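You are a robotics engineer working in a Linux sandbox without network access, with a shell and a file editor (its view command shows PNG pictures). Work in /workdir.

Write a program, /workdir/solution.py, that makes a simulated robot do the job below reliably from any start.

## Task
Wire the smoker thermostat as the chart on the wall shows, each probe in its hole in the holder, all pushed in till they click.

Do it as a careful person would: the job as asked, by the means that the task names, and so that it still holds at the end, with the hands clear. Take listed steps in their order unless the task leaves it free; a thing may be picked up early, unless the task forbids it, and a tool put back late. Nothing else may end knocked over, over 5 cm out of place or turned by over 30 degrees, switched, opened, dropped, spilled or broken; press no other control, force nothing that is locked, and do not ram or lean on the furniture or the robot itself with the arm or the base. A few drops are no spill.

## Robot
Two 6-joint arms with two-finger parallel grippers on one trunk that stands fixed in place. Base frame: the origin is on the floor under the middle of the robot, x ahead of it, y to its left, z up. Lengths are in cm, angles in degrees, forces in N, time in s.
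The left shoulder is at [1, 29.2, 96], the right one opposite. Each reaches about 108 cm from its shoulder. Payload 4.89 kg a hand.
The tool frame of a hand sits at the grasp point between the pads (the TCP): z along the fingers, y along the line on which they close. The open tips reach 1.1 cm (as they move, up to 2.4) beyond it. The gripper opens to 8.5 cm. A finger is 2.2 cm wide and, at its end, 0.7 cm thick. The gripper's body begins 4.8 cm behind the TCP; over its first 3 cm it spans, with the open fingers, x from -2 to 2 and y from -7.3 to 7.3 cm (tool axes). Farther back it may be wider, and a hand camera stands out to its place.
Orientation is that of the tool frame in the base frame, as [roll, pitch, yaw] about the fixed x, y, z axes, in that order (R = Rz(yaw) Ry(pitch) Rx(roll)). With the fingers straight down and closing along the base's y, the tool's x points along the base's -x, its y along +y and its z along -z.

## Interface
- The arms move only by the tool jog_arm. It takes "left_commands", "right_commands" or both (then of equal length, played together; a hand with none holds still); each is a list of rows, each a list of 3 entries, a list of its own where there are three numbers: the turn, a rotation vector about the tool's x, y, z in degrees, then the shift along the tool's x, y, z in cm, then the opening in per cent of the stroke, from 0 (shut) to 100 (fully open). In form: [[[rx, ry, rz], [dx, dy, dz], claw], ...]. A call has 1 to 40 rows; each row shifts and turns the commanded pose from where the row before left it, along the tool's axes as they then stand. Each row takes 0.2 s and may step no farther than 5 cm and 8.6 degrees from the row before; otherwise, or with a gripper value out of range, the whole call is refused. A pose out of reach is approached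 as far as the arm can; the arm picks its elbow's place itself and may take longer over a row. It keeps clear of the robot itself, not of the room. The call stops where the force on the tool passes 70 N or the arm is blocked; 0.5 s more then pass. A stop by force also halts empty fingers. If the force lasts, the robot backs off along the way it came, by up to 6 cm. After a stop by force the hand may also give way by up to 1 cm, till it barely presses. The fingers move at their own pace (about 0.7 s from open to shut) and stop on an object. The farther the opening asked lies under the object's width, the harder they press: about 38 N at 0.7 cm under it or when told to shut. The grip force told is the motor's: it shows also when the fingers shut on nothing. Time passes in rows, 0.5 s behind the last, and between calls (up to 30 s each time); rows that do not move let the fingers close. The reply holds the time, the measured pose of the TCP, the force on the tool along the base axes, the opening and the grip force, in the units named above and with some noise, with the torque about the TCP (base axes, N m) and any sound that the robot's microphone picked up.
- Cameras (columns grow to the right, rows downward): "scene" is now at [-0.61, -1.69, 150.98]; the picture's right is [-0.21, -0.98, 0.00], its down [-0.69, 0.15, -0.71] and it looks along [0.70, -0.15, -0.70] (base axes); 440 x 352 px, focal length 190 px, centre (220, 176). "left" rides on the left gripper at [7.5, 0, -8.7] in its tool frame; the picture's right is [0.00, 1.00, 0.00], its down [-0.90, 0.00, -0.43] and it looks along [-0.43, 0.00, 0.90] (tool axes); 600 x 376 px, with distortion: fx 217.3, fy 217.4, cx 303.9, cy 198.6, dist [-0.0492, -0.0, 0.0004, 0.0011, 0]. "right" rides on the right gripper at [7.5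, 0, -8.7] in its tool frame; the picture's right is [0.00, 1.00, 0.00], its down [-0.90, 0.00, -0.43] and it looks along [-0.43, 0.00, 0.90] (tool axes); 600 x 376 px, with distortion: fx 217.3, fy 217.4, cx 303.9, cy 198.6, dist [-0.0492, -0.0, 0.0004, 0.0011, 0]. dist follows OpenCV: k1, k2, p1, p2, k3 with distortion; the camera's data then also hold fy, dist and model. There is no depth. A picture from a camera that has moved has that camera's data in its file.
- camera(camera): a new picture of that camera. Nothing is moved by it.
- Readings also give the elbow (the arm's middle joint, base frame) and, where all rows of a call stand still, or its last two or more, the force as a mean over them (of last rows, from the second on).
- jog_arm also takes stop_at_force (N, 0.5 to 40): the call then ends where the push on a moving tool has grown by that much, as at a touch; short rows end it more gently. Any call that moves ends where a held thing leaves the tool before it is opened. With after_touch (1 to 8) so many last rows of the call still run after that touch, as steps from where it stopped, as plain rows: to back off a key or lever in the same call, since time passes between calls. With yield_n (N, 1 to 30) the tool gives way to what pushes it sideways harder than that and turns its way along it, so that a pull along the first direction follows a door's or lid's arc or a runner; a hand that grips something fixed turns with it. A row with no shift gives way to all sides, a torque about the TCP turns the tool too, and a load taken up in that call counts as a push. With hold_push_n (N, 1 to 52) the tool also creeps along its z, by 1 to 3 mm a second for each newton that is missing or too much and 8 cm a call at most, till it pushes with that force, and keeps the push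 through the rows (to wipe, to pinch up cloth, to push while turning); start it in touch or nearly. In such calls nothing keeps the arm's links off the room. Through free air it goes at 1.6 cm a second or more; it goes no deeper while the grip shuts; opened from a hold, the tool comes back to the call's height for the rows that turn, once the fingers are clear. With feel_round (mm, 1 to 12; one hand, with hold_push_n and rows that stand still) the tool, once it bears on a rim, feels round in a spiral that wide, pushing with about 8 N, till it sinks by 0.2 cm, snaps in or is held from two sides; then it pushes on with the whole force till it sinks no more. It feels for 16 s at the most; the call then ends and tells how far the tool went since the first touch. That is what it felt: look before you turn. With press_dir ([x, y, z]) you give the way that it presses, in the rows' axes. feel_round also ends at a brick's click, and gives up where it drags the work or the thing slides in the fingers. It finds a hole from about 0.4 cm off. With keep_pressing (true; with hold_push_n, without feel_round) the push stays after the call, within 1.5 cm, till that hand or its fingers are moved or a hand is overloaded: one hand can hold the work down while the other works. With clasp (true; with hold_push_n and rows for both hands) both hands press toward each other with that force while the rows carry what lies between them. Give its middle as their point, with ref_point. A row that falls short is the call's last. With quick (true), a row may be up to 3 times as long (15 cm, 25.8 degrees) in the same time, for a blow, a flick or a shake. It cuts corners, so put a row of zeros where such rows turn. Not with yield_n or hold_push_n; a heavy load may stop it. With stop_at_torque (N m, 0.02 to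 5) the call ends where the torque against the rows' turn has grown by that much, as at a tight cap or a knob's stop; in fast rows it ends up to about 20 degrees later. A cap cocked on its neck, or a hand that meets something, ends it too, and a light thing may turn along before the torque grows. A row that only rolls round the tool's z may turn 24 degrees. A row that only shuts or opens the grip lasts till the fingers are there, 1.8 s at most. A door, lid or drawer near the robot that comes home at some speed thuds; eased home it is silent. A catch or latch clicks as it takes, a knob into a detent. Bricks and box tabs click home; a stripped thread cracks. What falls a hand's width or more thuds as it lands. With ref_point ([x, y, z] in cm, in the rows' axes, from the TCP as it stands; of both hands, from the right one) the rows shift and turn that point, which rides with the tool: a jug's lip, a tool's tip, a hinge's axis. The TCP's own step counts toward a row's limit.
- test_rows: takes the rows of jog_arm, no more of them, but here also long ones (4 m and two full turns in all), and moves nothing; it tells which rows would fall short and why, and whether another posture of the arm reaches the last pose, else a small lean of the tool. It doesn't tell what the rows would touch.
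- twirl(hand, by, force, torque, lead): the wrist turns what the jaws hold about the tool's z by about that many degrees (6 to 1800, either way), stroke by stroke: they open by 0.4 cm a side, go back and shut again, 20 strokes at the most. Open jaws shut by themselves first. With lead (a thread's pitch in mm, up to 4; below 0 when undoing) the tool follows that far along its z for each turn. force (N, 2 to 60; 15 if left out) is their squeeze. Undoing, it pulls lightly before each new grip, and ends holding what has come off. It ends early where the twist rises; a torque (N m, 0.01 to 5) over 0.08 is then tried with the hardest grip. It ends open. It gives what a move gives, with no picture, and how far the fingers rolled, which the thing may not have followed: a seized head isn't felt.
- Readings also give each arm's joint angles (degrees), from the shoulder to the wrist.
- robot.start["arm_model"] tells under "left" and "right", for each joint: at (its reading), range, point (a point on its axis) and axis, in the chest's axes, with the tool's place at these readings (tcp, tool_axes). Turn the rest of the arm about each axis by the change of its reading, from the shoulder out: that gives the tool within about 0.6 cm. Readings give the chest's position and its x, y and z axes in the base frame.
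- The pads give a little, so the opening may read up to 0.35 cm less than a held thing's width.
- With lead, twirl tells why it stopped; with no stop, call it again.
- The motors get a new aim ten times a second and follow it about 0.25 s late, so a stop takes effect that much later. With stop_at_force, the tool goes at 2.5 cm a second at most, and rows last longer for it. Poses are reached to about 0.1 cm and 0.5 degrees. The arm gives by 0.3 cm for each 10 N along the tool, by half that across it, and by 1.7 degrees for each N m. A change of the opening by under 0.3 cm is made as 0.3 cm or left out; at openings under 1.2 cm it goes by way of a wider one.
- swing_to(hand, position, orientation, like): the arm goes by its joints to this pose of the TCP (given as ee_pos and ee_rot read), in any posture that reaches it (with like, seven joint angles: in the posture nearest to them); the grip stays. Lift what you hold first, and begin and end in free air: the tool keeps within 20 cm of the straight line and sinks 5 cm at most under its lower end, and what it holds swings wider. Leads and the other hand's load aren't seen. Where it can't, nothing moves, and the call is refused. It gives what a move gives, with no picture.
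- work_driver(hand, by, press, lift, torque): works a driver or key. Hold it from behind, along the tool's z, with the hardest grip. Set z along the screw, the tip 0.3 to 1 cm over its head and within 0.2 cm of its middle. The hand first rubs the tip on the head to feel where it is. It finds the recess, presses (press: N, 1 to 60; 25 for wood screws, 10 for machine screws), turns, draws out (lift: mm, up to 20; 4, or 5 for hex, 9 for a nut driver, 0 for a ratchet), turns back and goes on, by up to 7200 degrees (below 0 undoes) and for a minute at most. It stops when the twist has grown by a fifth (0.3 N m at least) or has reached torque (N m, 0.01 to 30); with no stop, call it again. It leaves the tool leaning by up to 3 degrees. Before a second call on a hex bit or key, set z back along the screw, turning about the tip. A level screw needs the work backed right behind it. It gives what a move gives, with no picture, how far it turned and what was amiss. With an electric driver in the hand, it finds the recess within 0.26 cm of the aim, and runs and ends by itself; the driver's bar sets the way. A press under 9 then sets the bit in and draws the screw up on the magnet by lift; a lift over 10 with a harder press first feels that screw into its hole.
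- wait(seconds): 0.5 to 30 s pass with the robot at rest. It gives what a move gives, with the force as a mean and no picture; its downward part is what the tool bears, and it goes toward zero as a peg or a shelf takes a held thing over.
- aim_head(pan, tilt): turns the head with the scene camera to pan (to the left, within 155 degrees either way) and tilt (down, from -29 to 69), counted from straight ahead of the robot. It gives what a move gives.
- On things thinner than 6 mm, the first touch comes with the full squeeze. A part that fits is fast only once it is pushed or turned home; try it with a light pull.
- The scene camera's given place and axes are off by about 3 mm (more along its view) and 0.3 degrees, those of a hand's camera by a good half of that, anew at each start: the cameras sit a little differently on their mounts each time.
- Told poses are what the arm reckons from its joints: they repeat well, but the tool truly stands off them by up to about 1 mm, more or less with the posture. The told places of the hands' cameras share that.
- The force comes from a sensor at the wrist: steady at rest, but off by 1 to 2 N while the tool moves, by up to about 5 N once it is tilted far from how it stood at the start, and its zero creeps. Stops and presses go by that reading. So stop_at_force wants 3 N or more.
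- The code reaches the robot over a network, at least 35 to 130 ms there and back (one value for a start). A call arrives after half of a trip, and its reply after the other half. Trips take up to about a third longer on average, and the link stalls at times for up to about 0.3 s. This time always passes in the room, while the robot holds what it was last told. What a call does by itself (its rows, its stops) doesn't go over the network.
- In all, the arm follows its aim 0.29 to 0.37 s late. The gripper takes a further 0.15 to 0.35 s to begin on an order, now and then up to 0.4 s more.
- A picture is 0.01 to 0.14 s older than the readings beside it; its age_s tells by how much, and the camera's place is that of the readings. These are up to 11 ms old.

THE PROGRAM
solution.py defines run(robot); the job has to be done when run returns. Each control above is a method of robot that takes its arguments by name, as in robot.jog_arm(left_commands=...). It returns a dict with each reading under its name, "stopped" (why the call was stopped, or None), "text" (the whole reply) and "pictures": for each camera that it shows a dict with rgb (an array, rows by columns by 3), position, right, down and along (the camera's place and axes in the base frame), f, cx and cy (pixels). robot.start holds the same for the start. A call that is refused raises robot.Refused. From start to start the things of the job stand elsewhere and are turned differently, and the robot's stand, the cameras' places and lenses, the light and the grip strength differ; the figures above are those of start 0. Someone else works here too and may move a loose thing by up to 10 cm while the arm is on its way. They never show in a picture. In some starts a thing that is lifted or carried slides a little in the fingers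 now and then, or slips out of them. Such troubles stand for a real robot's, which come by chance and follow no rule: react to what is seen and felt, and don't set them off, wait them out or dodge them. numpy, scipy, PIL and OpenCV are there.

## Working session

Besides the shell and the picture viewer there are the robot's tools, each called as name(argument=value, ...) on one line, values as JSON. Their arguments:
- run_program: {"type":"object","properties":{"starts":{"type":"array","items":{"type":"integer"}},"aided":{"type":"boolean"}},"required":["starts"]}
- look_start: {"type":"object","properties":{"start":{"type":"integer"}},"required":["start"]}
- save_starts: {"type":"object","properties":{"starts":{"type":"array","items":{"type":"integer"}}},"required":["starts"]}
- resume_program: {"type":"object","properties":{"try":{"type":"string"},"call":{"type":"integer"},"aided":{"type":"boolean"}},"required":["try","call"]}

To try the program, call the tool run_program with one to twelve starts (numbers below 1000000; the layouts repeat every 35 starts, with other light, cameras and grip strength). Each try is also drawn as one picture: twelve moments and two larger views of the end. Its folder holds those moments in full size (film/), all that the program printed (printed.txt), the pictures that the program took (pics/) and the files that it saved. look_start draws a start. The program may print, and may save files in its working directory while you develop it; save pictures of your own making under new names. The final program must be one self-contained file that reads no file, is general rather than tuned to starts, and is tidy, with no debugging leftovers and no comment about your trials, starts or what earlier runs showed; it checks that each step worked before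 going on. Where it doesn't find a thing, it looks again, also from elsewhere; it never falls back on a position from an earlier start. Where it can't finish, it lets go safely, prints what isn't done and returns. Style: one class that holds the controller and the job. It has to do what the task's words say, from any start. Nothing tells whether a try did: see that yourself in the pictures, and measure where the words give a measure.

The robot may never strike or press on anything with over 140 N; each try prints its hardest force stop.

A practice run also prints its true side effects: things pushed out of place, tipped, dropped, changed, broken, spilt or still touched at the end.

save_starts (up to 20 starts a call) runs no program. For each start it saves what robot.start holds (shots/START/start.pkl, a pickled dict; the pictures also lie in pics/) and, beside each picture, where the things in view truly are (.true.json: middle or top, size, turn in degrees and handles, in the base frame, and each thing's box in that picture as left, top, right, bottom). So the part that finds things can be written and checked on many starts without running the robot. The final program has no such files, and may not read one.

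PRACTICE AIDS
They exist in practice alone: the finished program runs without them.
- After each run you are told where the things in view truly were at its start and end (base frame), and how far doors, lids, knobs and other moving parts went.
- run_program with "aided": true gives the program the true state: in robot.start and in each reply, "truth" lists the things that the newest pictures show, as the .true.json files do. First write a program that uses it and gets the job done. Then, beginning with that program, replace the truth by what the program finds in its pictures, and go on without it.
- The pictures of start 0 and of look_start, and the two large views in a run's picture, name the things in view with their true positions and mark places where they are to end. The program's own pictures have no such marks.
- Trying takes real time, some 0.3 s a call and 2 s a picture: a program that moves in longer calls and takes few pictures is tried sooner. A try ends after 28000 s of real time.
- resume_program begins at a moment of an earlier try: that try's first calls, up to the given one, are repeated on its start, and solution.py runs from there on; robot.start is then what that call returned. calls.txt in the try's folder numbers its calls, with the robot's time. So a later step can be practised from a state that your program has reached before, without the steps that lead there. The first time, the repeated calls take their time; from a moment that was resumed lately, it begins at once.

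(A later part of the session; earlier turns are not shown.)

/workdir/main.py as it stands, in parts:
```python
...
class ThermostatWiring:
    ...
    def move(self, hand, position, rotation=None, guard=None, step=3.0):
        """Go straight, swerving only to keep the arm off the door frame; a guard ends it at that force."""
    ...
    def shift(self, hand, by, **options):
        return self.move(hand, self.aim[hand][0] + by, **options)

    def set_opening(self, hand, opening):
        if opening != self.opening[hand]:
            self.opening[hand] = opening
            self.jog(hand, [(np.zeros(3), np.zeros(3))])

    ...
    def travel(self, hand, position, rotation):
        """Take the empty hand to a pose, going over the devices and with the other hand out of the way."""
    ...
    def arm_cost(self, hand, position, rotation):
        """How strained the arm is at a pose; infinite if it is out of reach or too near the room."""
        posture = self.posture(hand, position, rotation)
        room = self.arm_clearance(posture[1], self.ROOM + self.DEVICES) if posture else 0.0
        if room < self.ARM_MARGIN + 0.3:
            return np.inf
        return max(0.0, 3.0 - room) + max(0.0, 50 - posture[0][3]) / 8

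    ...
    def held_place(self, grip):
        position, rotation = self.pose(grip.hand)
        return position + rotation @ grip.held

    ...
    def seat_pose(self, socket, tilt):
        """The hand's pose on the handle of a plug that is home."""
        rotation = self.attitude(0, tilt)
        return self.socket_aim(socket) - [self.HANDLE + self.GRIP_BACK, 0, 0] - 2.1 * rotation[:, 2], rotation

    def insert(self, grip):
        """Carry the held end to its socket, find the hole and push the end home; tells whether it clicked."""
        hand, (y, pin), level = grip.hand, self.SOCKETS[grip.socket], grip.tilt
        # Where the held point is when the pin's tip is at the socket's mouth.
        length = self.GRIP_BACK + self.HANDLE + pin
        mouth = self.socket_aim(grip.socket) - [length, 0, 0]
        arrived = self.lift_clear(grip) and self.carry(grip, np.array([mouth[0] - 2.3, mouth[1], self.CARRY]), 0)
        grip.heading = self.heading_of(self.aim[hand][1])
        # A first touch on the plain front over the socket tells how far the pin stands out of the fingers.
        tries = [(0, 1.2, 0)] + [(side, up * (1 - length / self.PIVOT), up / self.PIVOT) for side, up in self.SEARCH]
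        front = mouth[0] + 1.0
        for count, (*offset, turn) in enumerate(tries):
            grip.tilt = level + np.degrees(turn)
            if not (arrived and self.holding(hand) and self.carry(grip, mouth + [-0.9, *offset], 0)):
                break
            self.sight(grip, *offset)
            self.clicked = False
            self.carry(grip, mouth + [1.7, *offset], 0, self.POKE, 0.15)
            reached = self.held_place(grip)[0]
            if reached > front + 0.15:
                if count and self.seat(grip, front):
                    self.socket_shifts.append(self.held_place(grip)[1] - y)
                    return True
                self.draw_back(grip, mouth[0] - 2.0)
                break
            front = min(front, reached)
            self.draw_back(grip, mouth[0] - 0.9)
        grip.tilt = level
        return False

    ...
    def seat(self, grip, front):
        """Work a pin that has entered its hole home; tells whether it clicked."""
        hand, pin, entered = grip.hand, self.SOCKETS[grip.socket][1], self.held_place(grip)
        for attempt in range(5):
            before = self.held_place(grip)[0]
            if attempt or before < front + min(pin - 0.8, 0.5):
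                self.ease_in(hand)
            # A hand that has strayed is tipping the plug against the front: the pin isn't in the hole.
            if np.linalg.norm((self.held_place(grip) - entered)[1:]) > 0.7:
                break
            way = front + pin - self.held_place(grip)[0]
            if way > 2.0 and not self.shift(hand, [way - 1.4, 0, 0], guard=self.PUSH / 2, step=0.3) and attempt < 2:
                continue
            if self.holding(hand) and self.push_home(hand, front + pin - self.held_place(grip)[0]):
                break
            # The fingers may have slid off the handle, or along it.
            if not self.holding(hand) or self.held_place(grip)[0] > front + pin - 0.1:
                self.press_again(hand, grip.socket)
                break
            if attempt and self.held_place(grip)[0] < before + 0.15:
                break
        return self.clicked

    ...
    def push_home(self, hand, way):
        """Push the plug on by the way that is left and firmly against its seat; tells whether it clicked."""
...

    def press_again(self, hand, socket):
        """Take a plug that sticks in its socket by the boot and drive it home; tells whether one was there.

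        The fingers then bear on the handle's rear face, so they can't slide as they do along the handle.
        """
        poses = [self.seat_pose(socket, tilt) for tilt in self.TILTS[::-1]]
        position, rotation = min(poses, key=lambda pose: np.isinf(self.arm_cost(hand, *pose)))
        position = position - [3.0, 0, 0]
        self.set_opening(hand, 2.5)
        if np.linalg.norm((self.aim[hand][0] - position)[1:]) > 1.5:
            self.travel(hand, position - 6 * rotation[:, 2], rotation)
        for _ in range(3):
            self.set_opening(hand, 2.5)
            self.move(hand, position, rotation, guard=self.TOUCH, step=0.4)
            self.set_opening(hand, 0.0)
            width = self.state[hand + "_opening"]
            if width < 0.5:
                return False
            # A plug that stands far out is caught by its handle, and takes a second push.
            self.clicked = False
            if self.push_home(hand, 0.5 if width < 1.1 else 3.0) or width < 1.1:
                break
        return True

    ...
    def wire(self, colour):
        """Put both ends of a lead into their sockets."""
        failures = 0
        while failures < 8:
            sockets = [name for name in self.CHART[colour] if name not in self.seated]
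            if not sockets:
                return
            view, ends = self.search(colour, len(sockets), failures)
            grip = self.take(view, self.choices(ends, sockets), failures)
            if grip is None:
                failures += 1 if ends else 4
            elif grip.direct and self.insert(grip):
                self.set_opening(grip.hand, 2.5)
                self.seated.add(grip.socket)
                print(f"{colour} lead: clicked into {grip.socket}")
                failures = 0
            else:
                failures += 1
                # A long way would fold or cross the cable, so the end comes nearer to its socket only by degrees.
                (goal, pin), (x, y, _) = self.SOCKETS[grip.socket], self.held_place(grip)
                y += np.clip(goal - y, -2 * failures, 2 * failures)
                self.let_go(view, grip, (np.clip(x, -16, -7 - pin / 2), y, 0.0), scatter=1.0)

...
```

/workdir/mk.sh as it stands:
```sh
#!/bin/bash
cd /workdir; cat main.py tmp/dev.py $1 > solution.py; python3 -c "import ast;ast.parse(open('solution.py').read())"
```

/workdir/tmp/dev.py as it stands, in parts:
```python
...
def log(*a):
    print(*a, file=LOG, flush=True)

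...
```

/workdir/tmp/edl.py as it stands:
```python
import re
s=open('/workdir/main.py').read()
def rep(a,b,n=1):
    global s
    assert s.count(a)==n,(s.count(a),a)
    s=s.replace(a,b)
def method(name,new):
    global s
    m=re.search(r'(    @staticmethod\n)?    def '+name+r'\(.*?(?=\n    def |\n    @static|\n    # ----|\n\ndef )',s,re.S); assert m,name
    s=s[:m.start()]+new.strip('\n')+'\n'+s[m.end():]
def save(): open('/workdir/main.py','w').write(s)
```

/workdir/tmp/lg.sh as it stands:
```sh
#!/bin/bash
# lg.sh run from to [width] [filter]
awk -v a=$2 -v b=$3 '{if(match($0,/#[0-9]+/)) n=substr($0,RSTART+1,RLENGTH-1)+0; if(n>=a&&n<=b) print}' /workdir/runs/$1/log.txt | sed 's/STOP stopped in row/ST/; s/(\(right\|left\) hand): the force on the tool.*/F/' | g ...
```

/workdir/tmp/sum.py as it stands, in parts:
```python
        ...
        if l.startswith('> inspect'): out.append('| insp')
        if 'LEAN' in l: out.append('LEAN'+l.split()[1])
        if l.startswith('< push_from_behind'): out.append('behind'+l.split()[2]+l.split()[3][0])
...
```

run_program(starts=[38,36,40], aided=true)

```text
start 38: the program ran to its end; ended at 1651 s after 754 calls; force stops 0; side effects: none; picture: runs/025_start38/film.png
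truly, at the start (base frame, cm): black lead middle [61.6, 12.9, 74.1]; black plug middle [71.4, 12.9, 74.7], turned -105.0 degrees; black plug middle [70.1, 8.0, 74.7], turned -105.0 degrees; white lead middle [69.0, -3.1, 74.4]; white plug middle [77.6, 2.1, 74.7], turned -74.0 degrees; white plug middle [78.7, -3.1, 74.7], turned -79.0 degrees; red lead middle [71.2, -7.9, 74.3]; red plug middle [81.5, -7.5, 74.7], turned -101.0 degrees; red probe middle [80.8, -12.6, 74.7], turned -101.0 degrees; blue lead middle [70.2, -28.4, 74.3]; blue plug middle [78.3, -21.9, 74.7], turned -65.0 degrees; blue probe middle [80.7, -26.5, 74.7], turned -65.0 degrees; yellow lead middle [66.4, -34.1, 74.4]; yellow plug middle [76.6, -33.1, 74.7], turned -99.0 degrees; yellow probe middle [76.3, -38.3, 74.7], turned -97.0 degrees; drip pan middle [53.2, 35.2, 76.1], turned 0.0 degrees
truly, at the end (base frame, cm): black lead middle [61.6, 12.9, 74.1]; black plug middle [71.4, 12.9, 74.7], turned -105.0 degrees; black plug middle [70.1, 8.0, 74.7], turned -105.0 degrees; white lead middle [77.3, -4.9, 75.3]; white plug middle [85.9, 3.6, 74.8], turned -54.0 degrees; white plug middle [86.5, -10.2, 79.0], turned -89.0 degrees; red lead middle [78.7, -23.5, 76.4]; red plug middle [86.7, -14.0, 79.0], turned -89.0 degrees; red probe middle [88.5, -32.2, 79.0], turned -90.0 degrees; blue lead middle [75.6, -29.7, 75.6]; blue plug middle [79.1, -16.5, 74.8], turned -55.0 degrees; blue probe middle [88.5, -36.4, 79.0], turned -90.0 degrees; yellow lead middle [75.5, -26.1, 76.0]; yellow plug middle [81.3, -22.2, 75.1], turned -91.0 degrees; yellow probe middle [88.5, -28.0, 79.0], turned -90.0 degrees; drip pan middle [53.2, 35.2, 76.1], turned 0.0 degrees
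blue lead: clicked into HOLDER C
red lead: clicked into HOLDER B
red lead: clicked into PIT
yellow lead: clicked into HOLDER A
white lead: clicked into FAN
stopped: dev limit
not done: blue lead in FLAT, yellow lead in POINT, white lead in BLOWER, black lead in POWER, black lead in BATTERY
calls 754 pics 163 clock 1651.0

start 36: the program ran to its end; ended at 1592 s after 751 calls; force stops 0; side effects: none; picture: runs/025_start36/film.png
truly, at the start (base frame, cm): black lead middle [66.9, 18.8, 74.3]; black plug middle [76.0, 15.1, 74.7], turned -127.0 degrees; black plug middle [72.9, 11.0, 74.7], turned -127.0 degrees; white lead middle [68.8, -2.9, 74.4]; white plug middle [76.8, 2.5, 74.7], turned -70.0 degrees; white plug middle [78.7, -2.3, 74.7], turned -70.0 degrees; red lead middle [67.0, -6.4, 74.3]; red plug middle [77.0, -9.2, 74.7], turned -117.0 degrees; red probe middle [74.7, -13.8, 74.7], turned -120.0 degrees; blue lead middle [66.8, -24.9, 74.3]; blue plug middle [77.0, -23.0, 74.7], turned -93.0 degrees; blue probe middle [77.0, -28.2, 74.7], turned -93.0 degrees; yellow lead middle [71.3, -41.3, 74.3]; yellow plug middle [81.3, -39.0, 74.7], turned -91.0 degrees; yellow probe middle [81.6, -44.2, 74.7], turned -91.0 degrees; drip pan middle [53.2, 35.2, 76.1], turned 0.0 degrees
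truly, at the end (base frame, cm): black lead middle [77.4, 2.9, 76.2]; black plug middle [85.9, 12.1, 78.8], turned -92.0 degrees; white lead middle [75.6, -9.7, 76.0]; white plug middle [76.7, 2.4, 74.7], turned -50.0 degrees; red lead middle [78.6, -23.5, 76.4]; red probe middle [88.5, -32.2, 79.0], turned -90.0 degrees; blue lead middle [78.9, -27.9, 76.7]; blue probe middle [88.5, -36.4, 79.0], turned -90.0 degrees; yellow lead middle [77.3, -26.3, 76.5]; yellow probe middle [88.5, -28.0, 79.0], turned -90.0 degrees; drip pan middle [53.2, 35.2, 76.1], turned 0.0 degrees; cooking grate middle [70.3, 38.2, 75.9], turned -90.0 degrees; heat baffle middle [57.3, 55.2, 77.2], turned 0.0 degrees; peppered brisket piece middle [50.1, 55.5, 76.0], turned 0.0 degrees
blue lead: clicked into HOLDER C
blue lead: clicked into FLAT
red lead: clicked into HOLDER B
yellow lead: clicked into HOLDER A
white lead: clicked into FAN
stopped: dev limit
not done: red lead in PIT, yellow lead in POINT, white lead in BLOWER, black lead in POWER, black lead in BATTERY
calls 751 pics 159 clock 1592.4

start 40: the program ran to its end; ended at 1542 s after 751 calls; force stops 0; side effects: none; picture: runs/025_start40/film.png
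truly, at the start (base frame, cm): black lead middle [61.5, 13.1, 74.3]; black plug middle [71.3, 13.1, 74.7], turned -106.0 degrees; black plug middle [69.9, 8.1, 74.7], turned -106.0 degrees; white lead middle [60.1, -1.4, 74.3]; white plug middle [69.0, 2.7, 74.7], turned -81.0 degrees; white plug middle [69.9, -2.4, 74.7], turned -81.0 degrees; red lead middle [59.2, -14.1, 74.3]; red plug middle [67.9, -8.6, 74.7], turned -71.0 degrees; red probe middle [69.8, -13.4, 74.7], turned -71.0 degrees; blue lead middle [54.8, -23.2, 74.3]; blue plug middle [64.9, -21.0, 74.7], turned -91.0 degrees; blue probe middle [65.1, -26.1, 74.7], turned -91.0 degrees; yellow lead middle [55.9, -35.4, 74.3]; yellow plug middle [66.2, -36.0, 74.7], turned -107.0 degrees; yellow probe middle [65.0, -41.0, 74.7], turned -107.0 degrees; chimney cap middle [74.7, 28.5, 76.6], turned -90.0 degrees
truly, at the end (base frame, cm): black lead middle [67.5, 2.9, 76.0]; black plug middle [75.9, 12.1, 78.8], turned -91.0 degrees; black plug middle [75.8, -6.3, 78.7], turned -91.0 degrees; white lead middle [64.9, -6.5, 75.5]; white plug middle [70.4, 3.3, 74.9], turned -61.0 degrees; white plug middle [76.4, -10.2, 78.9], turned -90.0 degrees; red lead middle [68.3, -24.3, 76.5]; red plug middle [75.6, -14.2, 78.7], turned -88.0 degrees; red probe middle [78.5, -32.2, 79.0], turned -90.0 degrees; blue lead middle [68.8, -27.2, 76.4]; blue plug middle [76.7, -17.8, 79.0], turned -90.0 degrees; blue probe middle [78.5, -36.4, 79.0], turned -90.0 degrees; yellow lead middle [67.5, -25.2, 76.8]; yellow plug middle [76.1, -21.6, 78.9], turned -90.0 degrees; yellow probe middle [78.5, -28.0, 79.0], turned -90.0 degrees; drip pan middle [43.2, 35.2, 76.1], turned 0.0 degrees
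blue lead: clicked into FLAT
blue lead: clicked into HOLDER C
red lead: clicked into HOLDER B
yellow lead: clicked into HOLDER A
white lead: clicked into FAN
stopped: dev limit
not done: red lead in PIT, yellow lead in POINT, white lead in BLOWER, black lead in POWER, black lead in BATTERY
calls 751 pics 161 clock 1542.2
```

```bash
cd /workdir && grep -h -A14 "^> press_again" runs/025_start40/log.txt | grep -v "^--" | sed 's/STOP stopped in row/ST/; s/(\(right\|left\) hand): the force on the tool.*/F/' | awk '/^> press_again/{p=1} p{print} /^< press_again/{p=0}' | cut -c1-130 | head -120
```

```text
> press_again #76 right FLAT
   . #77 t153 r n1 g- p[-2.91 -3.8   7.09] h-0 F[-1.3 -0.2  0.7] op2.50  
   . #78 t155 r n6 g5.0 p[-5.08 -3.78  7.08] h0 F[-0.2  0.4  0.1] op2.50  
   . #79 t156 r n1 g- p[-5.1  -3.8   6.94] h0 F[-0.2 -0.2  0.3] op0.66  
   . #80 t159 r n12 g30.0 p[-4.21 -3.77  6.84] h0 F[-25.2  -1.4   1.5] op0.74  snap
   . #81 t160 r n1 g- p[-4.24 -3.79  6.88] h0 F[-5.7  0.3 -0.3] op0.74  
< push_home #81 True
< press_again #81 True
> press_again #104 right HOLDER C
   . #105 t207 r n1 g- p[ -5.57 -22.39   7.08] h0 F[-1.2  0.5 -0.1] op2.50  
   . #106 t208 r n2 g5.0 p[ -5.01 -22.34   7.12] h0 F[-0.6  0.2 -0.1] op2.50  
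   . #107 t210 r n1 g- p[ -5.01 -22.35   7.11] h0 F[-0.6 -0.3  0. ] op1.40  
   . #108 t216 r n29 g30.0 p[ -1.64 -22.39   7.17] h-0 F[-24.8  -1.5   6.5] op1.36  snap
   . #109 t217 r n1 g- p[ -1.67 -22.39   7.16] h-0 F[-5.1 -0.3  3.1] op1.36  
< push_home #109 True
< press_again #109 True
> press_again #132 right HOLDER B
   . #133 t266 r n1 g- p[ -5.54 -18.18   6.89] h0 F[-0.9  0.2  0.3] op2.50  
   . #134 t267 r n2 g5.0 p[ -4.98 -18.22   7.06] h0 F[-1.   0.4  0. ] op2.50  
   . #135 t268 r n1 g- p[ -4.99 -18.21   7.07] h0 F[-0.8  1.1 -0.1] op1.40  
   . #136 t275 r n29 g30.0 p[ -1.57 -18.2    7.12] h0 F[-24.2  -0.4   5.9] op1.36  snap
   . #137 t276 r n1 g- p[ -1.59 -18.2    7.11] h0 F[-5.1  0.6  3.2] op1.36  
< push_home #137 True
< press_again #137 True
> press_again #160 right PIT
   . #161 t324 r n1 g- p[-2.75  0.03  6.97] h-0 F[-1.   0.2  0.4] op2.46  
   . #162 t326 r n6 g5.0 p[-5.05  0.02  7.17] h1 F[ 0.9  0.8 -0.3] op2.46  
   . #163 t328 r n1 g- p[-5.09  0.05  7.29] h1 F[-1.2  1.1  2.4] op0.00  
< press_again #163 False
> press_again #307 right POINT
   . #308 t632 r n1 g- p[-2.66 -7.6   7.08] h0 F[-1.4  0.6 -0.2] op2.50  
   . #309 t634 r n6 g5.0 p[-5.09 -7.59  7.08] h-0 F[ 0.4  0.8 -0.2] op2.50  
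   . #310 t636 r n1 g- p[-5.09 -7.59  7.08] h-0 F[ 0.5  1.1 -0.4] op0.66  
   . #311 t638 r n12 g30.0 p[-4.68 -7.58  7.33] h-0 F[-5.   0.3  5.9] op0.00 ST 10 F
< push_home #311 False
< press_again #311 True
> press_again #337 right HOLDER A
   . #338 t695 r n1 g- p[ -5.65 -13.99   7.  ] h0 F[-1.6  0.3 -0.5] op2.50  
   . #339 t696 r n2 g5.0 p[ -4.99 -13.97   7.09] h0 F[-0.7  0.6 -0.6] op2.50  
   . #340 t698 r n1 g- p[ -4.99 -13.98   7.09] h0 F[-0.6  0.3 -0.6] op1.36  
   . #341 t704 r n29 g30.0 p[ -1.56 -13.98   7.22] h0 F[-24.1  -0.8   5.8] op1.36  snap
   . #342 t705 r n1 g- p[ -1.58 -13.99   7.2 ] h0 F[-6.   0.3  4.4] op1.36  
< push_home #342 True
< press_again #342 True
> press_again #502 right FAN
   . #503 t1026 r n1 g- p[-2.84  3.8   6.97] h-0 F[-0.1 -0.3  0.3] op2.50  
   . #504 t1028 r n6 g5.0 p[-5.03  3.73  7.14] h0 F[-0.5 -0.1  0.3] op2.50  
   . #505 t1029 r n1 g- p[-5.03  3.73  7.06] h-0 F[-0.5 -0.1  0.2] op0.70  
   . #506 t1032 r n12 g30.0 p[-4.31  3.84  7.14] h0 F[-4.4  0.3  2.8] op0.00 ST 12 F
< push_home #506 True
< press_again #506 True
> press_again #529 right BLOWER
   . #530 t1075 r n1 g- p[-2.88 15.82  6.99] h-0 F[-0.7 -0.1  0.8] op2.50  
   . #531 t1077 r n6 g5.0 p[-5.17 15.8   7.11] h-0 F[0.6 0.5 0.1] op2.50  
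   . #532 t1079 r n1 g- p[-5.17 15.8   7.12] h-0 F[0.3 0.5 0.3] op0.00  
< press_again #532 False
> press_again #583 right BLOWER
   . #584 t1186 r n1 g- p[-2.63 15.81  7.  ] h-0 F[-0.2  0.1  0.6] op2.50  
   . #585 t1188 r n7 g5.0 p[-5.12 15.84  7.1 ] h-0 F[0.2 0.1 0.4] op2.50  
   . #586 t1190 r n1 g- p[-5.13 15.84  7.13] h-0 F[-0.1 -0.1  0.4] op0.00  
< press_again #586 False
> press_again #660 right BLOWER
   . #661 t1347 r n1 g- p[-2.79 15.8   6.54] h-0 F[-0.5  0.3  0.6] op2.57  
   . #662 t1349 r n7 g5.0 p[-5.1  15.85  7.09] h0 F[ 0.6  0.6 -0.2] op2.57  
   . #663 t1351 r n1 g- p[-5.09 15.85  7.09] h0 F[ 0.4  0.6 -0.4] op0.00  
< press_again #663 False
> press_again #705 left POWER
   . #706 t1442 l n1 g- p[-2.61  7.62  6.99] h0 F[-0.2 -0.2 -0.5] op2.50  
   . #707 t1444 l n7 g5.0 p[-5.1   7.68  7.04] h0 F[ 0.7 -0.7 -0.5] op2.50  
   . #708 t1445 l n1 g- p[-5.09  7.69  7.04] h0 F[-0.1 -0.3 -0.5] op0.00  
< press_again #708 False
> press_again #734 right BATTERY
   . #735 t1503 r n1 g- p[-2.58 25.98  7.05] h0 F[-0.3  0.2  0.8] op2.50  
   . #736 t1505 r n7 g5.0 p[-5.06 26.06  7.1 ] h0 F[0.9 0.5 1.1] op2.50  
   . #737 t1506 r n1 g- p[-5.06 26.06  7.11] h0 F[0.9 0.2 1.2] op0.00  
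< press_again #737 False
```

```bash
cd /workdir && awk '/def press_again/,/def secure/' tmp/main_v7.py; tmp/lg.sh 024_start41 174 191 150 'found\|look'; echo; tmp/lg.sh 024_start37 262 278 150 'found\|look'; echo; tmp/lg.sh 024_start34 240 254 150 'found\|look'; grep -c "^> press_again" runs/02[124]*/log.txt | grep -v ":0"
```

```text
    def press_again(self, hand, socket, tilt):
        """Grip a plug that sticks in its socket, however far out, and push it home; tells whether one was there."""
        position, rotation = self.seat_pose(socket, tilt)
        for out in np.arange(0.3, self.SOCKETS[socket][1], 1.8):
            self.set_opening(hand, 2.5)
            self.travel(hand, position - [out, 0, 0] - 6 * rotation[:, 2], rotation)
            self.move(hand, position - [out, 0, 0], guard=self.TOUCH, step=0.4)
            self.set_opening(hand, 0.0)
            if 1.2 < self.state[hand + "_opening"] < 2.2:
                self.push_home(hand, out + 1.0)
                return True
        return False

    def secure(self, socket):
   . #174 t352 r n2 g6.0 p[-4.68 -7.53  8.22] h-0 F[-0.3  1.2 -0.5] op1.41  
  inhand POINT off [-0.03  0.04 -0.  ] h 0.0 tilt 90
   . #176 t355 r n18 g9.0 p[-3.74 -7.52  8.18] h-0 F[-1.3  0.7 -1.4] op1.41 ST 9 F
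   . #177 t356 r n1 g30.0 p[-4.57 -7.48  8.2 ] h-0 F[ 0.7  0.9 -0.2] op1.41  
   . #178 t357 r n1 g6.0 p[-4.57 -7.48  7.11] h0 F[ 0.1  0.5 -0.9] op1.41  
   . #179 t360 r n18 g9.0 p[-3.02 -7.52  7.04] h-0 F[-0.2  0.9 -0.8] op1.41 ST 14 F
> seat #179 grip[right yellow->POINT at [ -6.34 -26.61   0.68] h-0 skew10 t15 en0.0 covFalse flip0 behind0.0 op3.0 direct1 cost0.5] -3.20165904678042
   . #180 t363 r n13 g30.0 p[-1.76 -7.51  7.22] h-0 F[-21.8  -0.4   6.7] op1.37  
   . #181 t364 r n3 g- p[-1.75 -7.51  7.23] h-0 F[-30.3  -1.9   7.8] op1.37  
   . #182 t365 r n1 g- p[-1.79 -7.51  7.21] h-0 F[-8.1  1.   3.8] op1.37  
< push_home #182 False
> press_again #182 right POINT 15.099982486218352
   . #183 t367 r n1 g- p[-1.79 -7.52  7.14] h-0 F[-0.3  0.5 -0.5] op2.55  
   . #184 t371 r n3 g6.0 p[-3.62 -7.53 15.31] h-0 F[ 0.5  0.6 -1. ] op2.55  
   . #185 t372 r n1 g- p[-4.2  -7.51 15.48] h-0 F[ 0.4  1.2 -0.9] op2.55  
   . #186 t374 r n1 g5.0 p[-4.2  -7.5  12.83] h-0 F[-0.6  0.7 -0.8] op2.55  
   . #187 t378 r n16 g5.0 p[-2.61 -7.49  6.93] h-0 F[ 0.8  0.7 -0.5] op2.55  
   . #188 t379 r n1 g- p[-2.62 -7.52  6.92] h0 F[ 0.  -0.1  0.2] op1.41  
   . #189 t382 r n17 g30.0 p[-1.78 -7.54  7.13] h-0 F[-4.2  0.9  0.2] op1.41 ST 13 F
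< push_home #189 False
< press_again #189 True
< seat #189 False
   . #190 t385 r n2 g30.0 p[-5.63 -7.48  6.9 ] h0 F[ 0.4  0.8 -0.6] op1.41  
< insert #190 False
> put_down #190 view grip[right yellow->POINT at [ -6.34 -26.61   0.68] h-0 skew10 t15 en0.0 covFalse flip0 behind0.0 op3.0 direct1 cost0.5] (-10.7, -
   . #191 t387 r n2 g6.0 p[-5.65 -7.5  10.98] h0 F[ 0.1  1.2 -0.7] op1.41  

   . #262 t574 r n1 g6.0 p[-4.02 15.84  6.48] h0 F[0.2 0.7 0.3] op1.40  
   . #263 t576 r n18 g9.0 p[-3.28 15.82  6.55] h0 F[-0.2  0.7  2.5] op1.40 ST 8 F
   . #264 t577 r n1 g30.0 p[-4.13 15.78  6.48] h0 F[ 0.9  0.  -0.4] op1.40  
   . #265 t578 r n1 g6.0 p[-4.18 15.79  6.58] h0 F[0.3 0.2 0.4] op1.40  
   . #266 t581 r n18 g9.0 p[-3.16 15.84  6.51] h0 F[-1.1 -0.3 -0.1] op1.40 ST 11 F
> seat #266 grip[right white->BLOWER at [-10.82  15.94   1.19] h0 skew-49 t17 en0.0 covFalse flip0 behind0.0 op3.0 direct1 cost0.4] -2.950078152676856
   . #267 t583 r n13 g30.0 p[-2.96 15.88  6.52] h-0 F[-1.  -0.2 -0.4] op1.40 ST 10 F
< push_home #267 False
> ease_in #267 right
   . #268 t601 r n2 g- p[-2.91 15.76  6.66] h-0 F[-7.6 -4.   2.1] op1.40  
< ease_in #268 None
   . #269 t604 r n12 g30.0 p[-1.99 15.76  6.46] h-0 F[-34.6 -10.3   3.8] op1.36  
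   . #270 t605 r n1 g- p[-2.03 15.75  6.41] h-0 F[-7.3 -5.1  0.7] op1.36  
< push_home #270 False
> press_again #270 right BLOWER 17.34884403505802
   . #271 t606 r n1 g- p[-2.02 15.74  6.42] h-0 F[-0.4  0.1  0.7] op2.52  
   . #272 t611 r n4 g6.0 p[-3.97 15.94 15.6 ] h-0 F[0.1 0.2 0.1] op2.52  
   . #273 t612 r n1 g- p[-4.43 15.94 15.56] h-0 F[-0.2  0.6  0.6] op2.52  
   . #274 t614 r n1 g5.0 p[-4.42 15.91 12.71] h-0 F[-0.4  0.3  0.4] op2.52  
   . #275 t618 r n15 g5.0 p[-2.6  15.93  7.02] h-0 F[0.  0.7 0.4] op2.52  
   . #276 t619 r n1 g- p[-2.62 15.88  7.  ] h-0 F[-0.6 -2.4  0. ] op1.40  
   . #277 t622 r n17 g30.0 p[-2.01 15.86  7.1 ] h-0 F[ 0.2 -0.9  2.2] op1.40 ST 12 F
< push_home #277 True
< press_again #277 True
< seat #277 True
< insert #277 True
   . #278 t624 r n1 g- p[-2.04 15.93  7.04] h0 F[ 0.1 -0.1  0.5] op2.52  
< wire #278 None
> wire #278 black
> search #278 black 2 0

   . #240 t551 r n18 g9.0 p[-3.25 -0.05  7.75] h-0 F[-1.   0.9  0. ] op1.36 ST 12 F
   . #241 t552 r n1 g30.0 p[-4.38 -0.05  7.74] h-0 F[ 0.2  0.9 -0.1] op1.36  
   . #242 t553 r n1 g6.0 p[-4.38  0.03  6.65] h-0 F[0.4 0.8 0.6] op1.36  
   . #243 t556 r n18 g9.0 p[-2.95  0.    6.4 ] h-0 F[-0.2  1.  -2.4] op1.36 ST 13 F
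> seat #243 grip[right red->PIT at [-10.67 -19.48   1.15] h-0 skew85 t15 en0.0 covFalse flip0 behind0.0 op2.2 direct1 cost2.9] -2.8640381365184697
> ease_in #243 right
   . #244 t564 r n2 g- p[-2.86 -0.03  6.42] h1 F[-0.1  3.  -1.7] op1.36 ST 2 (right hand): it sank and bears again, or is held from two sides; the com
< ease_in #244 None
   . #245 t566 r n15 g30.0 p[-2.66 -0.02  6.47] h1 F[-3.3  1.4  1.1] op1.36 ST 9 F
< push_home #245 False
> ease_in #245 right
   . #246 t584 r n2 g- p[-2.61 -0.09  6.49] h2 F[-10.2  -2.    0.2] op1.36  
< ease_in #246 None
   . #247 t588 r n14 g30.0 p[-1.52 -0.02  6.45] h1 F[-3.7 -0.3  2.3] op1.36 ST 14 F
< push_home #247 False
> press_again #247 right PIT 14.847590097783208
   . #248 t589 r n1 g- p[-1.53 -0.02  6.44] h1 F[-0.3  0.5 -0.3] op2.57  
   . #249 t594 r n4 g6.0 p[-3.49 -0.02 15.38] h1 F[ 0.   0.6 -0.2] op2.57  
   . #250 t595 r n1 g- p[-4.12 -0.04 15.44] h0 F[ 0.3  0.9 -0.4] op2.57  
   . #251 t596 r n1 g5.0 p[-4.15 -0.03 12.8 ] h0 F[0.3 1.  0.1] op2.57  
   . #252 t600 r n15 g5.0 p[-2.53  0.01  6.99] h0 F[0.4 0.5 0.1] op2.57  
   . #253 t602 r n1 g- p[-2.54  0.01  6.99] h0 F[0.2 1.  0.1] op1.39  
   . #254 t605 r n17 g30.0 p[-1.69  0.03  7.06] h0 F[-5.2  0.6  2.8] op1.39 ST 14 F
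< push_home #254 True
< press_again #254 True
< seat #254 True
< insert #254 True
runs/021_start10/log.txt:1
runs/021_start18/log.txt:3
runs/021_start6/log.txt:2
runs/022_start18/log.txt:1
runs/022_start34/log.txt:2
runs/022_start56/log.txt:1
runs/022_start6/log.txt:10
runs/022_start61/log.txt:9
runs/024_start18/log.txt:1
runs/024_start34/log.txt:4
runs/024_start37/log.txt:1
runs/024_start41/log.txt:10
runs/024_start61/log.txt:3
```

```bash
cd /workdir && cat > tmp/e30.py <<'EOF'
from edl import *
method('press_again','''
    def press_again(self, hand, socket):
        """Grip a plug that sticks in its socket and drive it home; tells whether one is there.

        The fingers may slide along the handle, so the last push is from the boot, against the handle's rear face.
        """
        poses = [self.seat_pose(socket, tilt) for tilt in self.TILTS[::-1]]
        position, rotation = min(poses, key=lambda pose: np.isinf(self.arm_cost(hand, *pose)))
        for back in (0.6 * self.SOCKETS[socket][1], 3.0):
            self.set_opening(hand, 2.5)
            if np.linalg.norm((self.aim[hand][0] - position)[1:]) > 1.5:
                self.travel(hand, position - [back, 0, 0] - 6 * rotation[:, 2], rotation)
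            self.move(hand, position - [back, 0, 0] + 0.7 * rotation[:, 2], rotation, guard=self.TOUCH, step=0.4)
            self.set_opening(hand, 0.0)
            width = self.state[hand + "_opening"]
            if width < 0.5:
                return False
            self.clicked = False
            if self.push_home(hand, back if width > 1.1 else 0.5) or width < 1.1:
                break
        return True
''')
rep('''                self.press_again(hand, grip.socket)
                break
''','''                self.doubtful.add(grip.socket)
                return self.press_again(hand, grip.socket)
''')
rep('"""Work a pin that has entered its hole home; tells whether it clicked."""','"""Work a pin that has entered its hole home; tells whether it got there."""')
rep('find the hole and push the end home; tells whether it clicked."""','find the hole and push the end home; tells whether that worked."""')
rep('print(f"{colour} lead: clicked into {grip.socket}")','print(f"{colour} lead: pushed into {grip.socket}")')
save()
EOF
cd tmp && python3 e30.py && cd .. && cat > tmp/stress1.py <<'EOF'

# stress: every plug is pushed with 10 N only and then driven home by press_again; all are secured at the end
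class Dev1(Dev):
    def seat(s, grip, front):
        s.clicked = False
        s.shift(grip.hand, [front + s.SOCKETS[grip.socket][1] - s.held_place(grip)[0], 0, 0], guard=6.5, step=0.15)
        s.doubtful.add(grip.socket)
        return s.press_again(grip.hand, grip.socket)
Dev = Dev1
EOF
cat > tmp/stress2.py <<'EOF'

# stress: two plugs a run are dropped on the way to their sockets
class Dev2(Dev):
    def __init__(s, robot):
        super().__init__(robot)
        s.rng = np.random.default_rng(int(robot.start["pictures"]["left"]["rgb"].sum()))
        s.drops = set(s.rng.choice(list(s.SOCKETS), 2, replace=False)); log("drops", s.drops)
    def carry(s, grip, place, heading, guard=None, step=3.0):
        ok = super().carry(grip, place, heading, guard, step)
        if grip.socket in s.drops and grip.direct and heading == 0 and abs(place[1] - s.SOCKETS[grip.socket][0]) < 0.5 and not guard and s.rng.random() < 0.6:
            s.drops.discard(grip.socket); log("DROP", f"#{s.robot.n}", grip.socket)
            s.set_opening(grip.hand, 2.5); s.set_opening(grip.hand, 0.0)
        return ok
Dev = Dev2
EOF
./mk.sh tmp/stress1.py
```

```text
(no output)
```

run_program(starts=[41,36], aided=true)

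```text
start 41: the program ran to its end; ended at 973 s after 472 calls; force stops 0; side effects: none; picture: runs/026_start41/film.png
truly, at the start (base frame, cm): black lead middle [67.9, 9.2, 74.4]; black plug middle [77.7, 9.5, 74.7], turned -104.0 degrees; black plug middle [76.7, 4.5, 74.7], turned -107.0 degrees; white lead middle [73.4, 3.9, 74.3]; white plug middle [83.2, 4.6, 74.7], turned -102.0 degrees; white plug middle [82.2, -0.5, 74.7], turned -102.0 degrees; red lead middle [67.1, -19.0, 74.3]; red plug middle [74.9, -12.3, 74.7], turned -63.0 degrees; red probe middle [77.6, -16.7, 74.7], turned -63.0 degrees; blue lead middle [71.1, -31.4, 74.3]; blue plug middle [77.9, -23.6, 74.7], turned -55.0 degrees; blue probe middle [81.1, -27.7, 74.7], turned -55.0 degrees; yellow lead middle [69.0, -39.4, 74.4]; yellow plug middle [78.8, -36.7, 74.7], turned -91.0 degrees; yellow probe middle [79.6, -41.9, 74.7], turned -87.0 degrees; drip pan middle [53.2, 30.2, 76.1], turned 0.0 degrees
truly, at the end (base frame, cm): black lead middle [78.0, -2.0, 76.6]; black plug middle [86.5, 6.9, 79.0], turned -88.0 degrees; white lead middle [77.5, -9.3, 76.1]; white plug middle [86.4, -3.3, 78.9], turned -88.0 degrees; red lead middle [78.5, -28.5, 76.8]; red probe middle [88.5, -37.2, 79.0], turned -90.0 degrees; blue lead middle [78.6, -32.4, 76.8]; blue plug middle [86.7, -22.8, 79.0], turned -91.0 degrees; yellow lead middle [77.6, -30.1, 76.9]; yellow plug middle [86.7, -26.6, 79.0], turned -91.0 degrees; yellow probe middle [88.5, -33.0, 79.0], turned -90.0 degrees; drip pan middle [53.2, 30.2, 76.1], turned 0.0 degrees; peppered brisket piece middle [50.1, 50.5, 76.0], turned 0.0 degrees; heat baffle middle [57.3, 50.2, 77.2], turned 0.0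 degrees; cooking grate middle [70.3, 33.2, 75.9], turned -90.0 degrees
blue lead: pushed into HOLDER C
blue lead: pushed into FLAT
red lead: pushed into HOLDER B
red lead: pushed into PIT
yellow lead: pushed into POINT
yellow lead: pushed into HOLDER A
white lead: pushed into FAN
white lead: pushed into BLOWER
black lead: pushed into BATTERY
black lead: pushed into POWER
all five leads are wired
calls 472 pics 66 clock 972.6

start 36: the program ran to its end; ended at 915 s after 416 calls; force stops 0; side effects: none; picture: runs/026_start36/film.png
truly, at the start (base frame, cm): black lead middle [66.9, 18.8, 74.3]; black plug middle [76.0, 15.1, 74.7], turned -127.0 degrees; black plug middle [72.9, 11.0, 74.7], turned -127.0 degrees; white lead middle [68.8, -2.9, 74.4]; white plug middle [76.8, 2.5, 74.7], turned -70.0 degrees; white plug middle [78.7, -2.3, 74.7], turned -70.0 degrees; red lead middle [67.0, -6.4, 74.3]; red plug middle [77.0, -9.2, 74.7], turned -117.0 degrees; red probe middle [74.7, -13.8, 74.7], turned -120.0 degrees; blue lead middle [66.8, -24.9, 74.3]; blue plug middle [77.0, -23.0, 74.7], turned -93.0 degrees; blue probe middle [77.0, -28.2, 74.7], turned -93.0 degrees; yellow lead middle [71.3, -41.3, 74.3]; yellow plug middle [81.3, -39.0, 74.7], turned -91.0 degrees; yellow probe middle [81.6, -44.2, 74.7], turned -91.0 degrees; drip pan middle [53.2, 35.2, 76.1], turned 0.0 degrees
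truly, at the end (base frame, cm): black lead middle [78.0, 2.9, 76.5]; black plug middle [86.5, 12.0, 78.9], turned -90.0 degrees; white lead middle [79.1, -7.7, 76.8]; white plug middle [86.5, 1.8, 78.9], turned -90.0 degrees; red lead middle [78.9, -22.5, 76.4]; red probe middle [88.5, -32.2, 79.0], turned -90.0 degrees; blue lead middle [78.9, -27.3, 76.2]; blue probe middle [88.5, -36.4, 79.0], turned -90.0 degrees; yellow lead middle [77.7, -25.1, 76.8]; yellow probe middle [88.5, -28.0, 79.0], turned -90.0 degrees; drip pan middle [53.2, 35.2, 76.1], turned 0.0 degrees; cooking grate middle [70.3, 38.2, 75.9], turned -90.0 degrees; heat baffle middle [57.3, 55.2, 77.2], turned 0.0 degrees; peppered brisket piece middle [50.1, 55.5, 76.0], turned 0.0 degrees
blue lead: pushed into FLAT
blue lead: pushed into HOLDER C
red lead: pushed into HOLDER B
red lead: pushed into PIT
yellow lead: pushed into POINT
yellow lead: pushed into HOLDER A
white lead: pushed into FAN
white lead: pushed into BLOWER
black lead: pushed into POWER
black lead: pushed into BATTERY
all five leads are wired
calls 416 pics 59 clock 914.9
```

```bash
cd /workdir && for r in 026_start41 026_start36; do echo $r; cat runs/$r/log.txt | sed 's/STOP stopped in row/ST/; s/(\(right\|left\) hand): the force on the tool.*/F/' | awk '/^> press_again/{p=1;printf "\n%s %s: ",$4,$5$6} p&&/ g30.0 | n[23] g- /{printf "%s %s %s %s %s|", $6,$7, $(NF-3),$(NF-1),$NF; } /^< press_again/{p=0; printf "%s",$NF}' | cut -c1-200; echo; done; tmp/lg.sh 026_start41 385 430 130 'found\|look'
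```

```text
026_start41

right HOLDERC: g30.0 p[ 2.9 op1.37 snap|True
right FLAT: g30.0 p[-1.6 0.6 op1.37 snap|True
right HOLDERB: g30.0 p[ 0.6 op1.37 snap|True
right PIT: g30.0 p[-1.51 -2. op1.37 snap|True
right POINT: g30.0 p[-1.58 -1.9 op1.37 snap|True
right HOLDERA: g30.0 p[ -0.7 op1.37 snap|True
right FAN: g30.0 p[-1.47 -3.8 op1.37 snap|True
right BLOWER: g30.0 p[-1.53 -4.6 op1.37 snap|True
left BATTERY: g30.0 p[-1.53 0.7 op1.37 snap|True
right POWER: g30.0 p[-1.47 3. op1.37 snap|True
left BATTERY: g30.0 p[-1.46 F[-26.3 2.6] op1.37|g- p[-1.44 F[-37.7 3.7] op1.37|g30.0 p[-4.46 op0.76 11 F|True
right BLOWER: g30.0 p[-1.46 -6.6 ] op1.37|g- p[-1.44 F[-36.7 5.1] op1.37|g30.0 p[-4.46 op0.76 11 F|True
right POWER: g- p[-3.55 F[0.2 0.2] op2.51|g30.0 p[-1.5 F[-26.5 2.9] op1.37|g- p[-1.47 F[-35. 4.5] op1.37|g30.0 p[-4.42 op0.76 11 F|True
right FAN: g- p[-3.51 F[0.2 0.4] op2.51|g30.0 p[-1.48 F[-24.9 2.3] op1.37|g- p[-1.43 -3.1 ] op1.37|g30.0 p[-4.44 op0.76 11 F|True
right PIT: g- p[-3.86 F[0.1 0.3] op2.51|g30.0 p[-1.55 F[-24.3 1.6] op1.37|g- p[-1.5 1. ] op1.37|g30.0 p[-4.47 op0.76 10 F|True
right FLAT: g- p[-3.83 0.4 -0.2] op2.47|g30.0 p[-1.58 F[-25. 1.6] op1.37|g- p[-1.48 F[-30.6 0.6] op1.37|g30.0 p[-4.48 op0.76 11 F|True
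right POINT: g- p[-3.78 F[-0.3 -0.2] op2.47|g30.0 p[-1.61 F[-26.1 3.1] op1.37|g- p[-1.51 F[-31.5 3.8] op1.37|g30.0 p[-4.46 op0.76 10 F|True
right HOLDERA: g- p[ 1.6 ] op2.51|g30.0 p[ op0.76 12 F|True
right HOLDERB: g- p[ 0.2 -0.2] op2.51|g30.0 p[ op0.76 12 F|True
right HOLDERC: g- p[ 0.3 -0.2] op2.51|g30.0 p[ op0.76 12 F|True

026_start36

right FLAT: g30.0 p[-2.2 op1.36 12 F|True
right HOLDERC: g30.0 p[ op1.36 24 F|True
right HOLDERB: g30.0 p[ op1.36 24 F|True
right PIT: g30.0 p[-2.22 op1.36 12 F|True
right POINT: g30.0 p[-2.17 op1.36 12 F|True
right HOLDERA: g30.0 p[ op1.36 24 F|True
right FAN: g30.0 p[-2.03 op1.36 11 F|True
right BLOWER: g30.0 p[-2.01 op1.36 12 F|True
right POWER: g30.0 p[-1.97 op1.36 12 F|True
left BATTERY: g30.0 p[-1.93 op1.36 13 F|True
left BATTERY: g30.0 p[-2.5 op1.36 9 F|g30.0 p[-4.86 op0.55 9 F|True
left BLOWER: g30.0 p[-2.47 op1.36 8 F|g30.0 p[-4.84 op0.60 9 F|True
right POWER: g30.0 p[-2.5 op1.36 9 F|g30.0 p[-4.88 op0.60 9 F|True
right FAN: g- p[-3.54 F[0.4 0.6] op2.48|g30.0 p[-2.48 op1.36 9 F|g30.0 p[-4.82 op0.60 9 F|True
right PIT: g- p[-3.75 1. 0.1] op2.48|g30.0 p[-2.7 op1.36 9 F|g30.0 p[-4.81 op0.60 9 F|True
right FLAT: g- p[-3.86 F[0.8 0.6] op2.48|g30.0 p[-2.65 op1.36 9 F|g30.0 p[-4.86 op0.60 9 F|True
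right POINT: g- p[-3.8 F[1. 0.9] op2.48|g30.0 p[-2.69 op1.36 9 F|g30.0 p[-4.92 op0.60 9 F|True
right HOLDERA: g- p[ F[0.8 0.6] op2.48|g30.0 p[ op0.60 9 F|True
right HOLDERB: g- p[ F[0.8 0.7] op2.48|g30.0 p[ op0.60 8 F|True
right HOLDERC: g- p[ 1. 0.3] op2.48|g30.0 p[ op0.60 9 F|True

   . #385 t782 r n4 g6.0 p[-4.54 15.95 15.65] h0 F[ 0.8  0.6 -0.1] op2.51  
   . #386 t783 r n3 g- p[-3.55  7.61 15.62] h0 F[0.2 0.9 0.2] op2.51  
   . #387 t785 r n1 g5.0 p[-3.55  7.61 13.11] h-0 F[0.2 0.6 0.5] op2.51  
   . #388 t789 r n17 g5.0 p[-2.52  7.6   6.42] h-0 F[ 0.9  0.5 -0.1] op2.51  
   . #389 t790 r n1 g- p[-2.52  7.64  6.4 ] h0 F[-0.5  2.   0.2] op1.41  
   . #390 t794 r n13 g30.0 p[-1.5   7.69  6.3 ] h-0 F[-26.5   0.2   2.9] op1.37  
   . #391 t795 r n3 g- p[-1.47  7.69  6.3 ] h-0 F[-35.    0.    4.5] op1.37  
   . #392 t796 r n1 g- p[-1.5   7.69  6.28] h-0 F[-5.3  2.8  0. ] op1.37  
< push_home #392 False
   . #393 t797 r n1 g- p[-1.5   7.69  6.29] h-0 F[-0.1  0.6 -0.1] op2.51  
   . #394 t800 r n9 g5.0 p[-4.74  7.63  6.41] h-0 F[ 0.1  0.9 -0.2] op2.51  
   . #395 t801 r n1 g- p[-4.74  7.62  6.4 ] h-0 F[ 0.1  0.4 -0.1] op0.68  
   . #396 t804 r n12 g30.0 p[-4.42  7.7   6.31] h0 F[-1.9  1.7  0.1] op0.76 ST 11 F
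< push_home #396 False
< press_again #396 True
   . #397 t805 r n1 g- p[-4.37  7.56  6.39] h-0 F[0.4 1.1 0.1] op2.51  
< secure #397 True
> secure #397 FAN
> press_again #397 right FAN
   . #398 t810 r n4 g6.0 p[-4.64  7.56 15.61] h-0 F[ 0.7  1.1 -0.3] op2.51  
   . #399 t811 r n2 g- p[-3.51  3.85 15.51] h0 F[0.2 1.3 0.4] op2.51  
   . #400 t812 r n1 g5.0 p[-3.49  3.82 12.99] h0 F[0.1 0.6 0.2] op2.51  
   . #401 t816 r n17 g5.0 p[-2.51  3.85  6.47] h0 F[0.2 1.  0.2] op2.51  
   . #402 t818 r n1 g- p[-2.51  3.86  6.46] h0 F[0.5 1.6 0.8] op1.37  
   . #403 t821 r n13 g30.0 p[-1.48  3.89  6.39] h0 F[-24.9  -1.4   2.3] op1.37  
   . #404 t822 r n3 g- p[-1.43  3.9   6.4 ] h-0 F[-35.7  -3.1   5. ] op1.37  
   . #405 t823 r n1 g- p[-1.49  3.89  6.37] h0 F[-2.9  1.5  0.6] op1.37  
< push_home #405 False
   . #406 t824 r n1 g- p[-1.5   3.94  6.41] h0 F[-2.8  2.6 -0.1] op2.51  
   . #407 t826 r n9 g5.0 p[-4.82  3.85  6.4 ] h-0 F[0.5 0.6 0.2] op2.51  
   . #408 t828 r n1 g- p[-4.81  3.83  6.41] h-0 F[0.9 0.2 0. ] op0.68  
   . #409 t831 r n12 g30.0 p[-4.44  3.94  6.26] h0 F[-2.2  0.3  1.1] op0.76 ST 11 F
< push_home #409 False
< press_again #409 True
   . #410 t832 r n1 g- p[-4.39  3.85  6.38] h0 F[ 0.2  1.  -0.2] op2.51  
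< secure #410 True
> secure #410 PIT
> press_again #410 right PIT
   . #411 t836 r n4 g6.0 p[-4.57  3.83 15.58] h0 F[ 0.6  0.9 -0.5] op2.51  
   . #412 t838 r n2 g- p[-3.86 -0.02 15.61] h0 F[0.1 1.1 0.3] op2.51  
   . #413 t839 r n1 g5.0 p[-3.75 -0.04 13.06] h0 F[0.4 1.  0.7] op2.51  
   . #414 t843 r n17 g5.0 p[-2.74 -0.04  6.53] h0 F[ 0.7  1.1 -0.2] op2.51  
   . #415 t844 r n1 g- p[-2.73  0.02  6.51] h0 F[-0.5  3.4 -0.2] op1.41  
   . #416 t848 r n14 g30.0 p[-1.55  0.07  6.38] h0 F[-24.3   2.1   1.6] op1.37  
   . #417 t849 r n3 g- p[-1.5   0.07  6.39] h0 F[-30.6   1.    2. ] op1.37  
   . #418 t850 r n1 g- p[-1.52  0.07  6.37] h0 F[-8.6  2.9  0.2] op1.37  
< push_home #418 False
   . #419 t852 r n1 g- p[-1.52  0.07  6.38] h0 F[-0.2  0.5  0. ] op2.51  
   . #420 t854 r n9 g5.0 p[-4.7  -0.02  6.43] h0 F[0.2 0.5 0.4] op2.51  
   . #421 t855 r n1 g- p[-4.7  -0.01  6.42] h0 F[-0.1  1.3  0.1] op0.72  
   . #422 t858 r n12 g30.0 p[-4.47  0.06  6.37] h0 F[-3.1  0.6  0.6] op0.76 ST 10 F
< push_home #422 False
< press_again #422 True
   . #423 t859 r n1 g- p[-4.42 -0.07  6.47] h0 F[-0.2  1.1  0. ] op2.47  
< secure #423 True
> secure #423 FLAT
> press_again #423 right FLAT
   . #424 t864 r n4 g6.0 p[-4.57 -0.05 15.61] h0 F[ 0.2  1.5 -0.1] op2.47  
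   . #425 t864 r n2 g- p[-3.83 -3.76 15.57] h-0 F[ 0.4  1.1 -0.2] op2.47  
   . #426 t866 r n1 g5.0 p[-3.78 -3.77 13.07] h-0 F[-0.1  0.5 -0.3] op2.47  
   . #427 t870 r n17 g5.0 p[-2.79 -3.79  6.37] h-0 F[0.5 0.7 0. ] op2.47  
   . #428 t872 r n1 g- p[-2.8  -3.76  6.34] h-0 F[-0.2  2.7  0. ] op1.41  
   . #429 t875 r n14 g30.0 p[-1.58 -3.71  6.1 ] h0 F[-25.    1.6   1.6] op1.37  
   . #430 t876 r n3 g- p[-1.48 -3.72  6.1 ] h-0 F[-30.6   1.2   0.6] op1.37  
```

```bash
cd /workdir && sed -i "s/        if 'LEAN' in l:/        if l.startswith('DROP'): out.append('DROP'+l.split()[1])\n        if 'LEAN' in l:/" tmp/sum.py && cp main.py tmp/main_v9.py && ./mk.sh tmp/stress2.py
```

```text
(no output)
```

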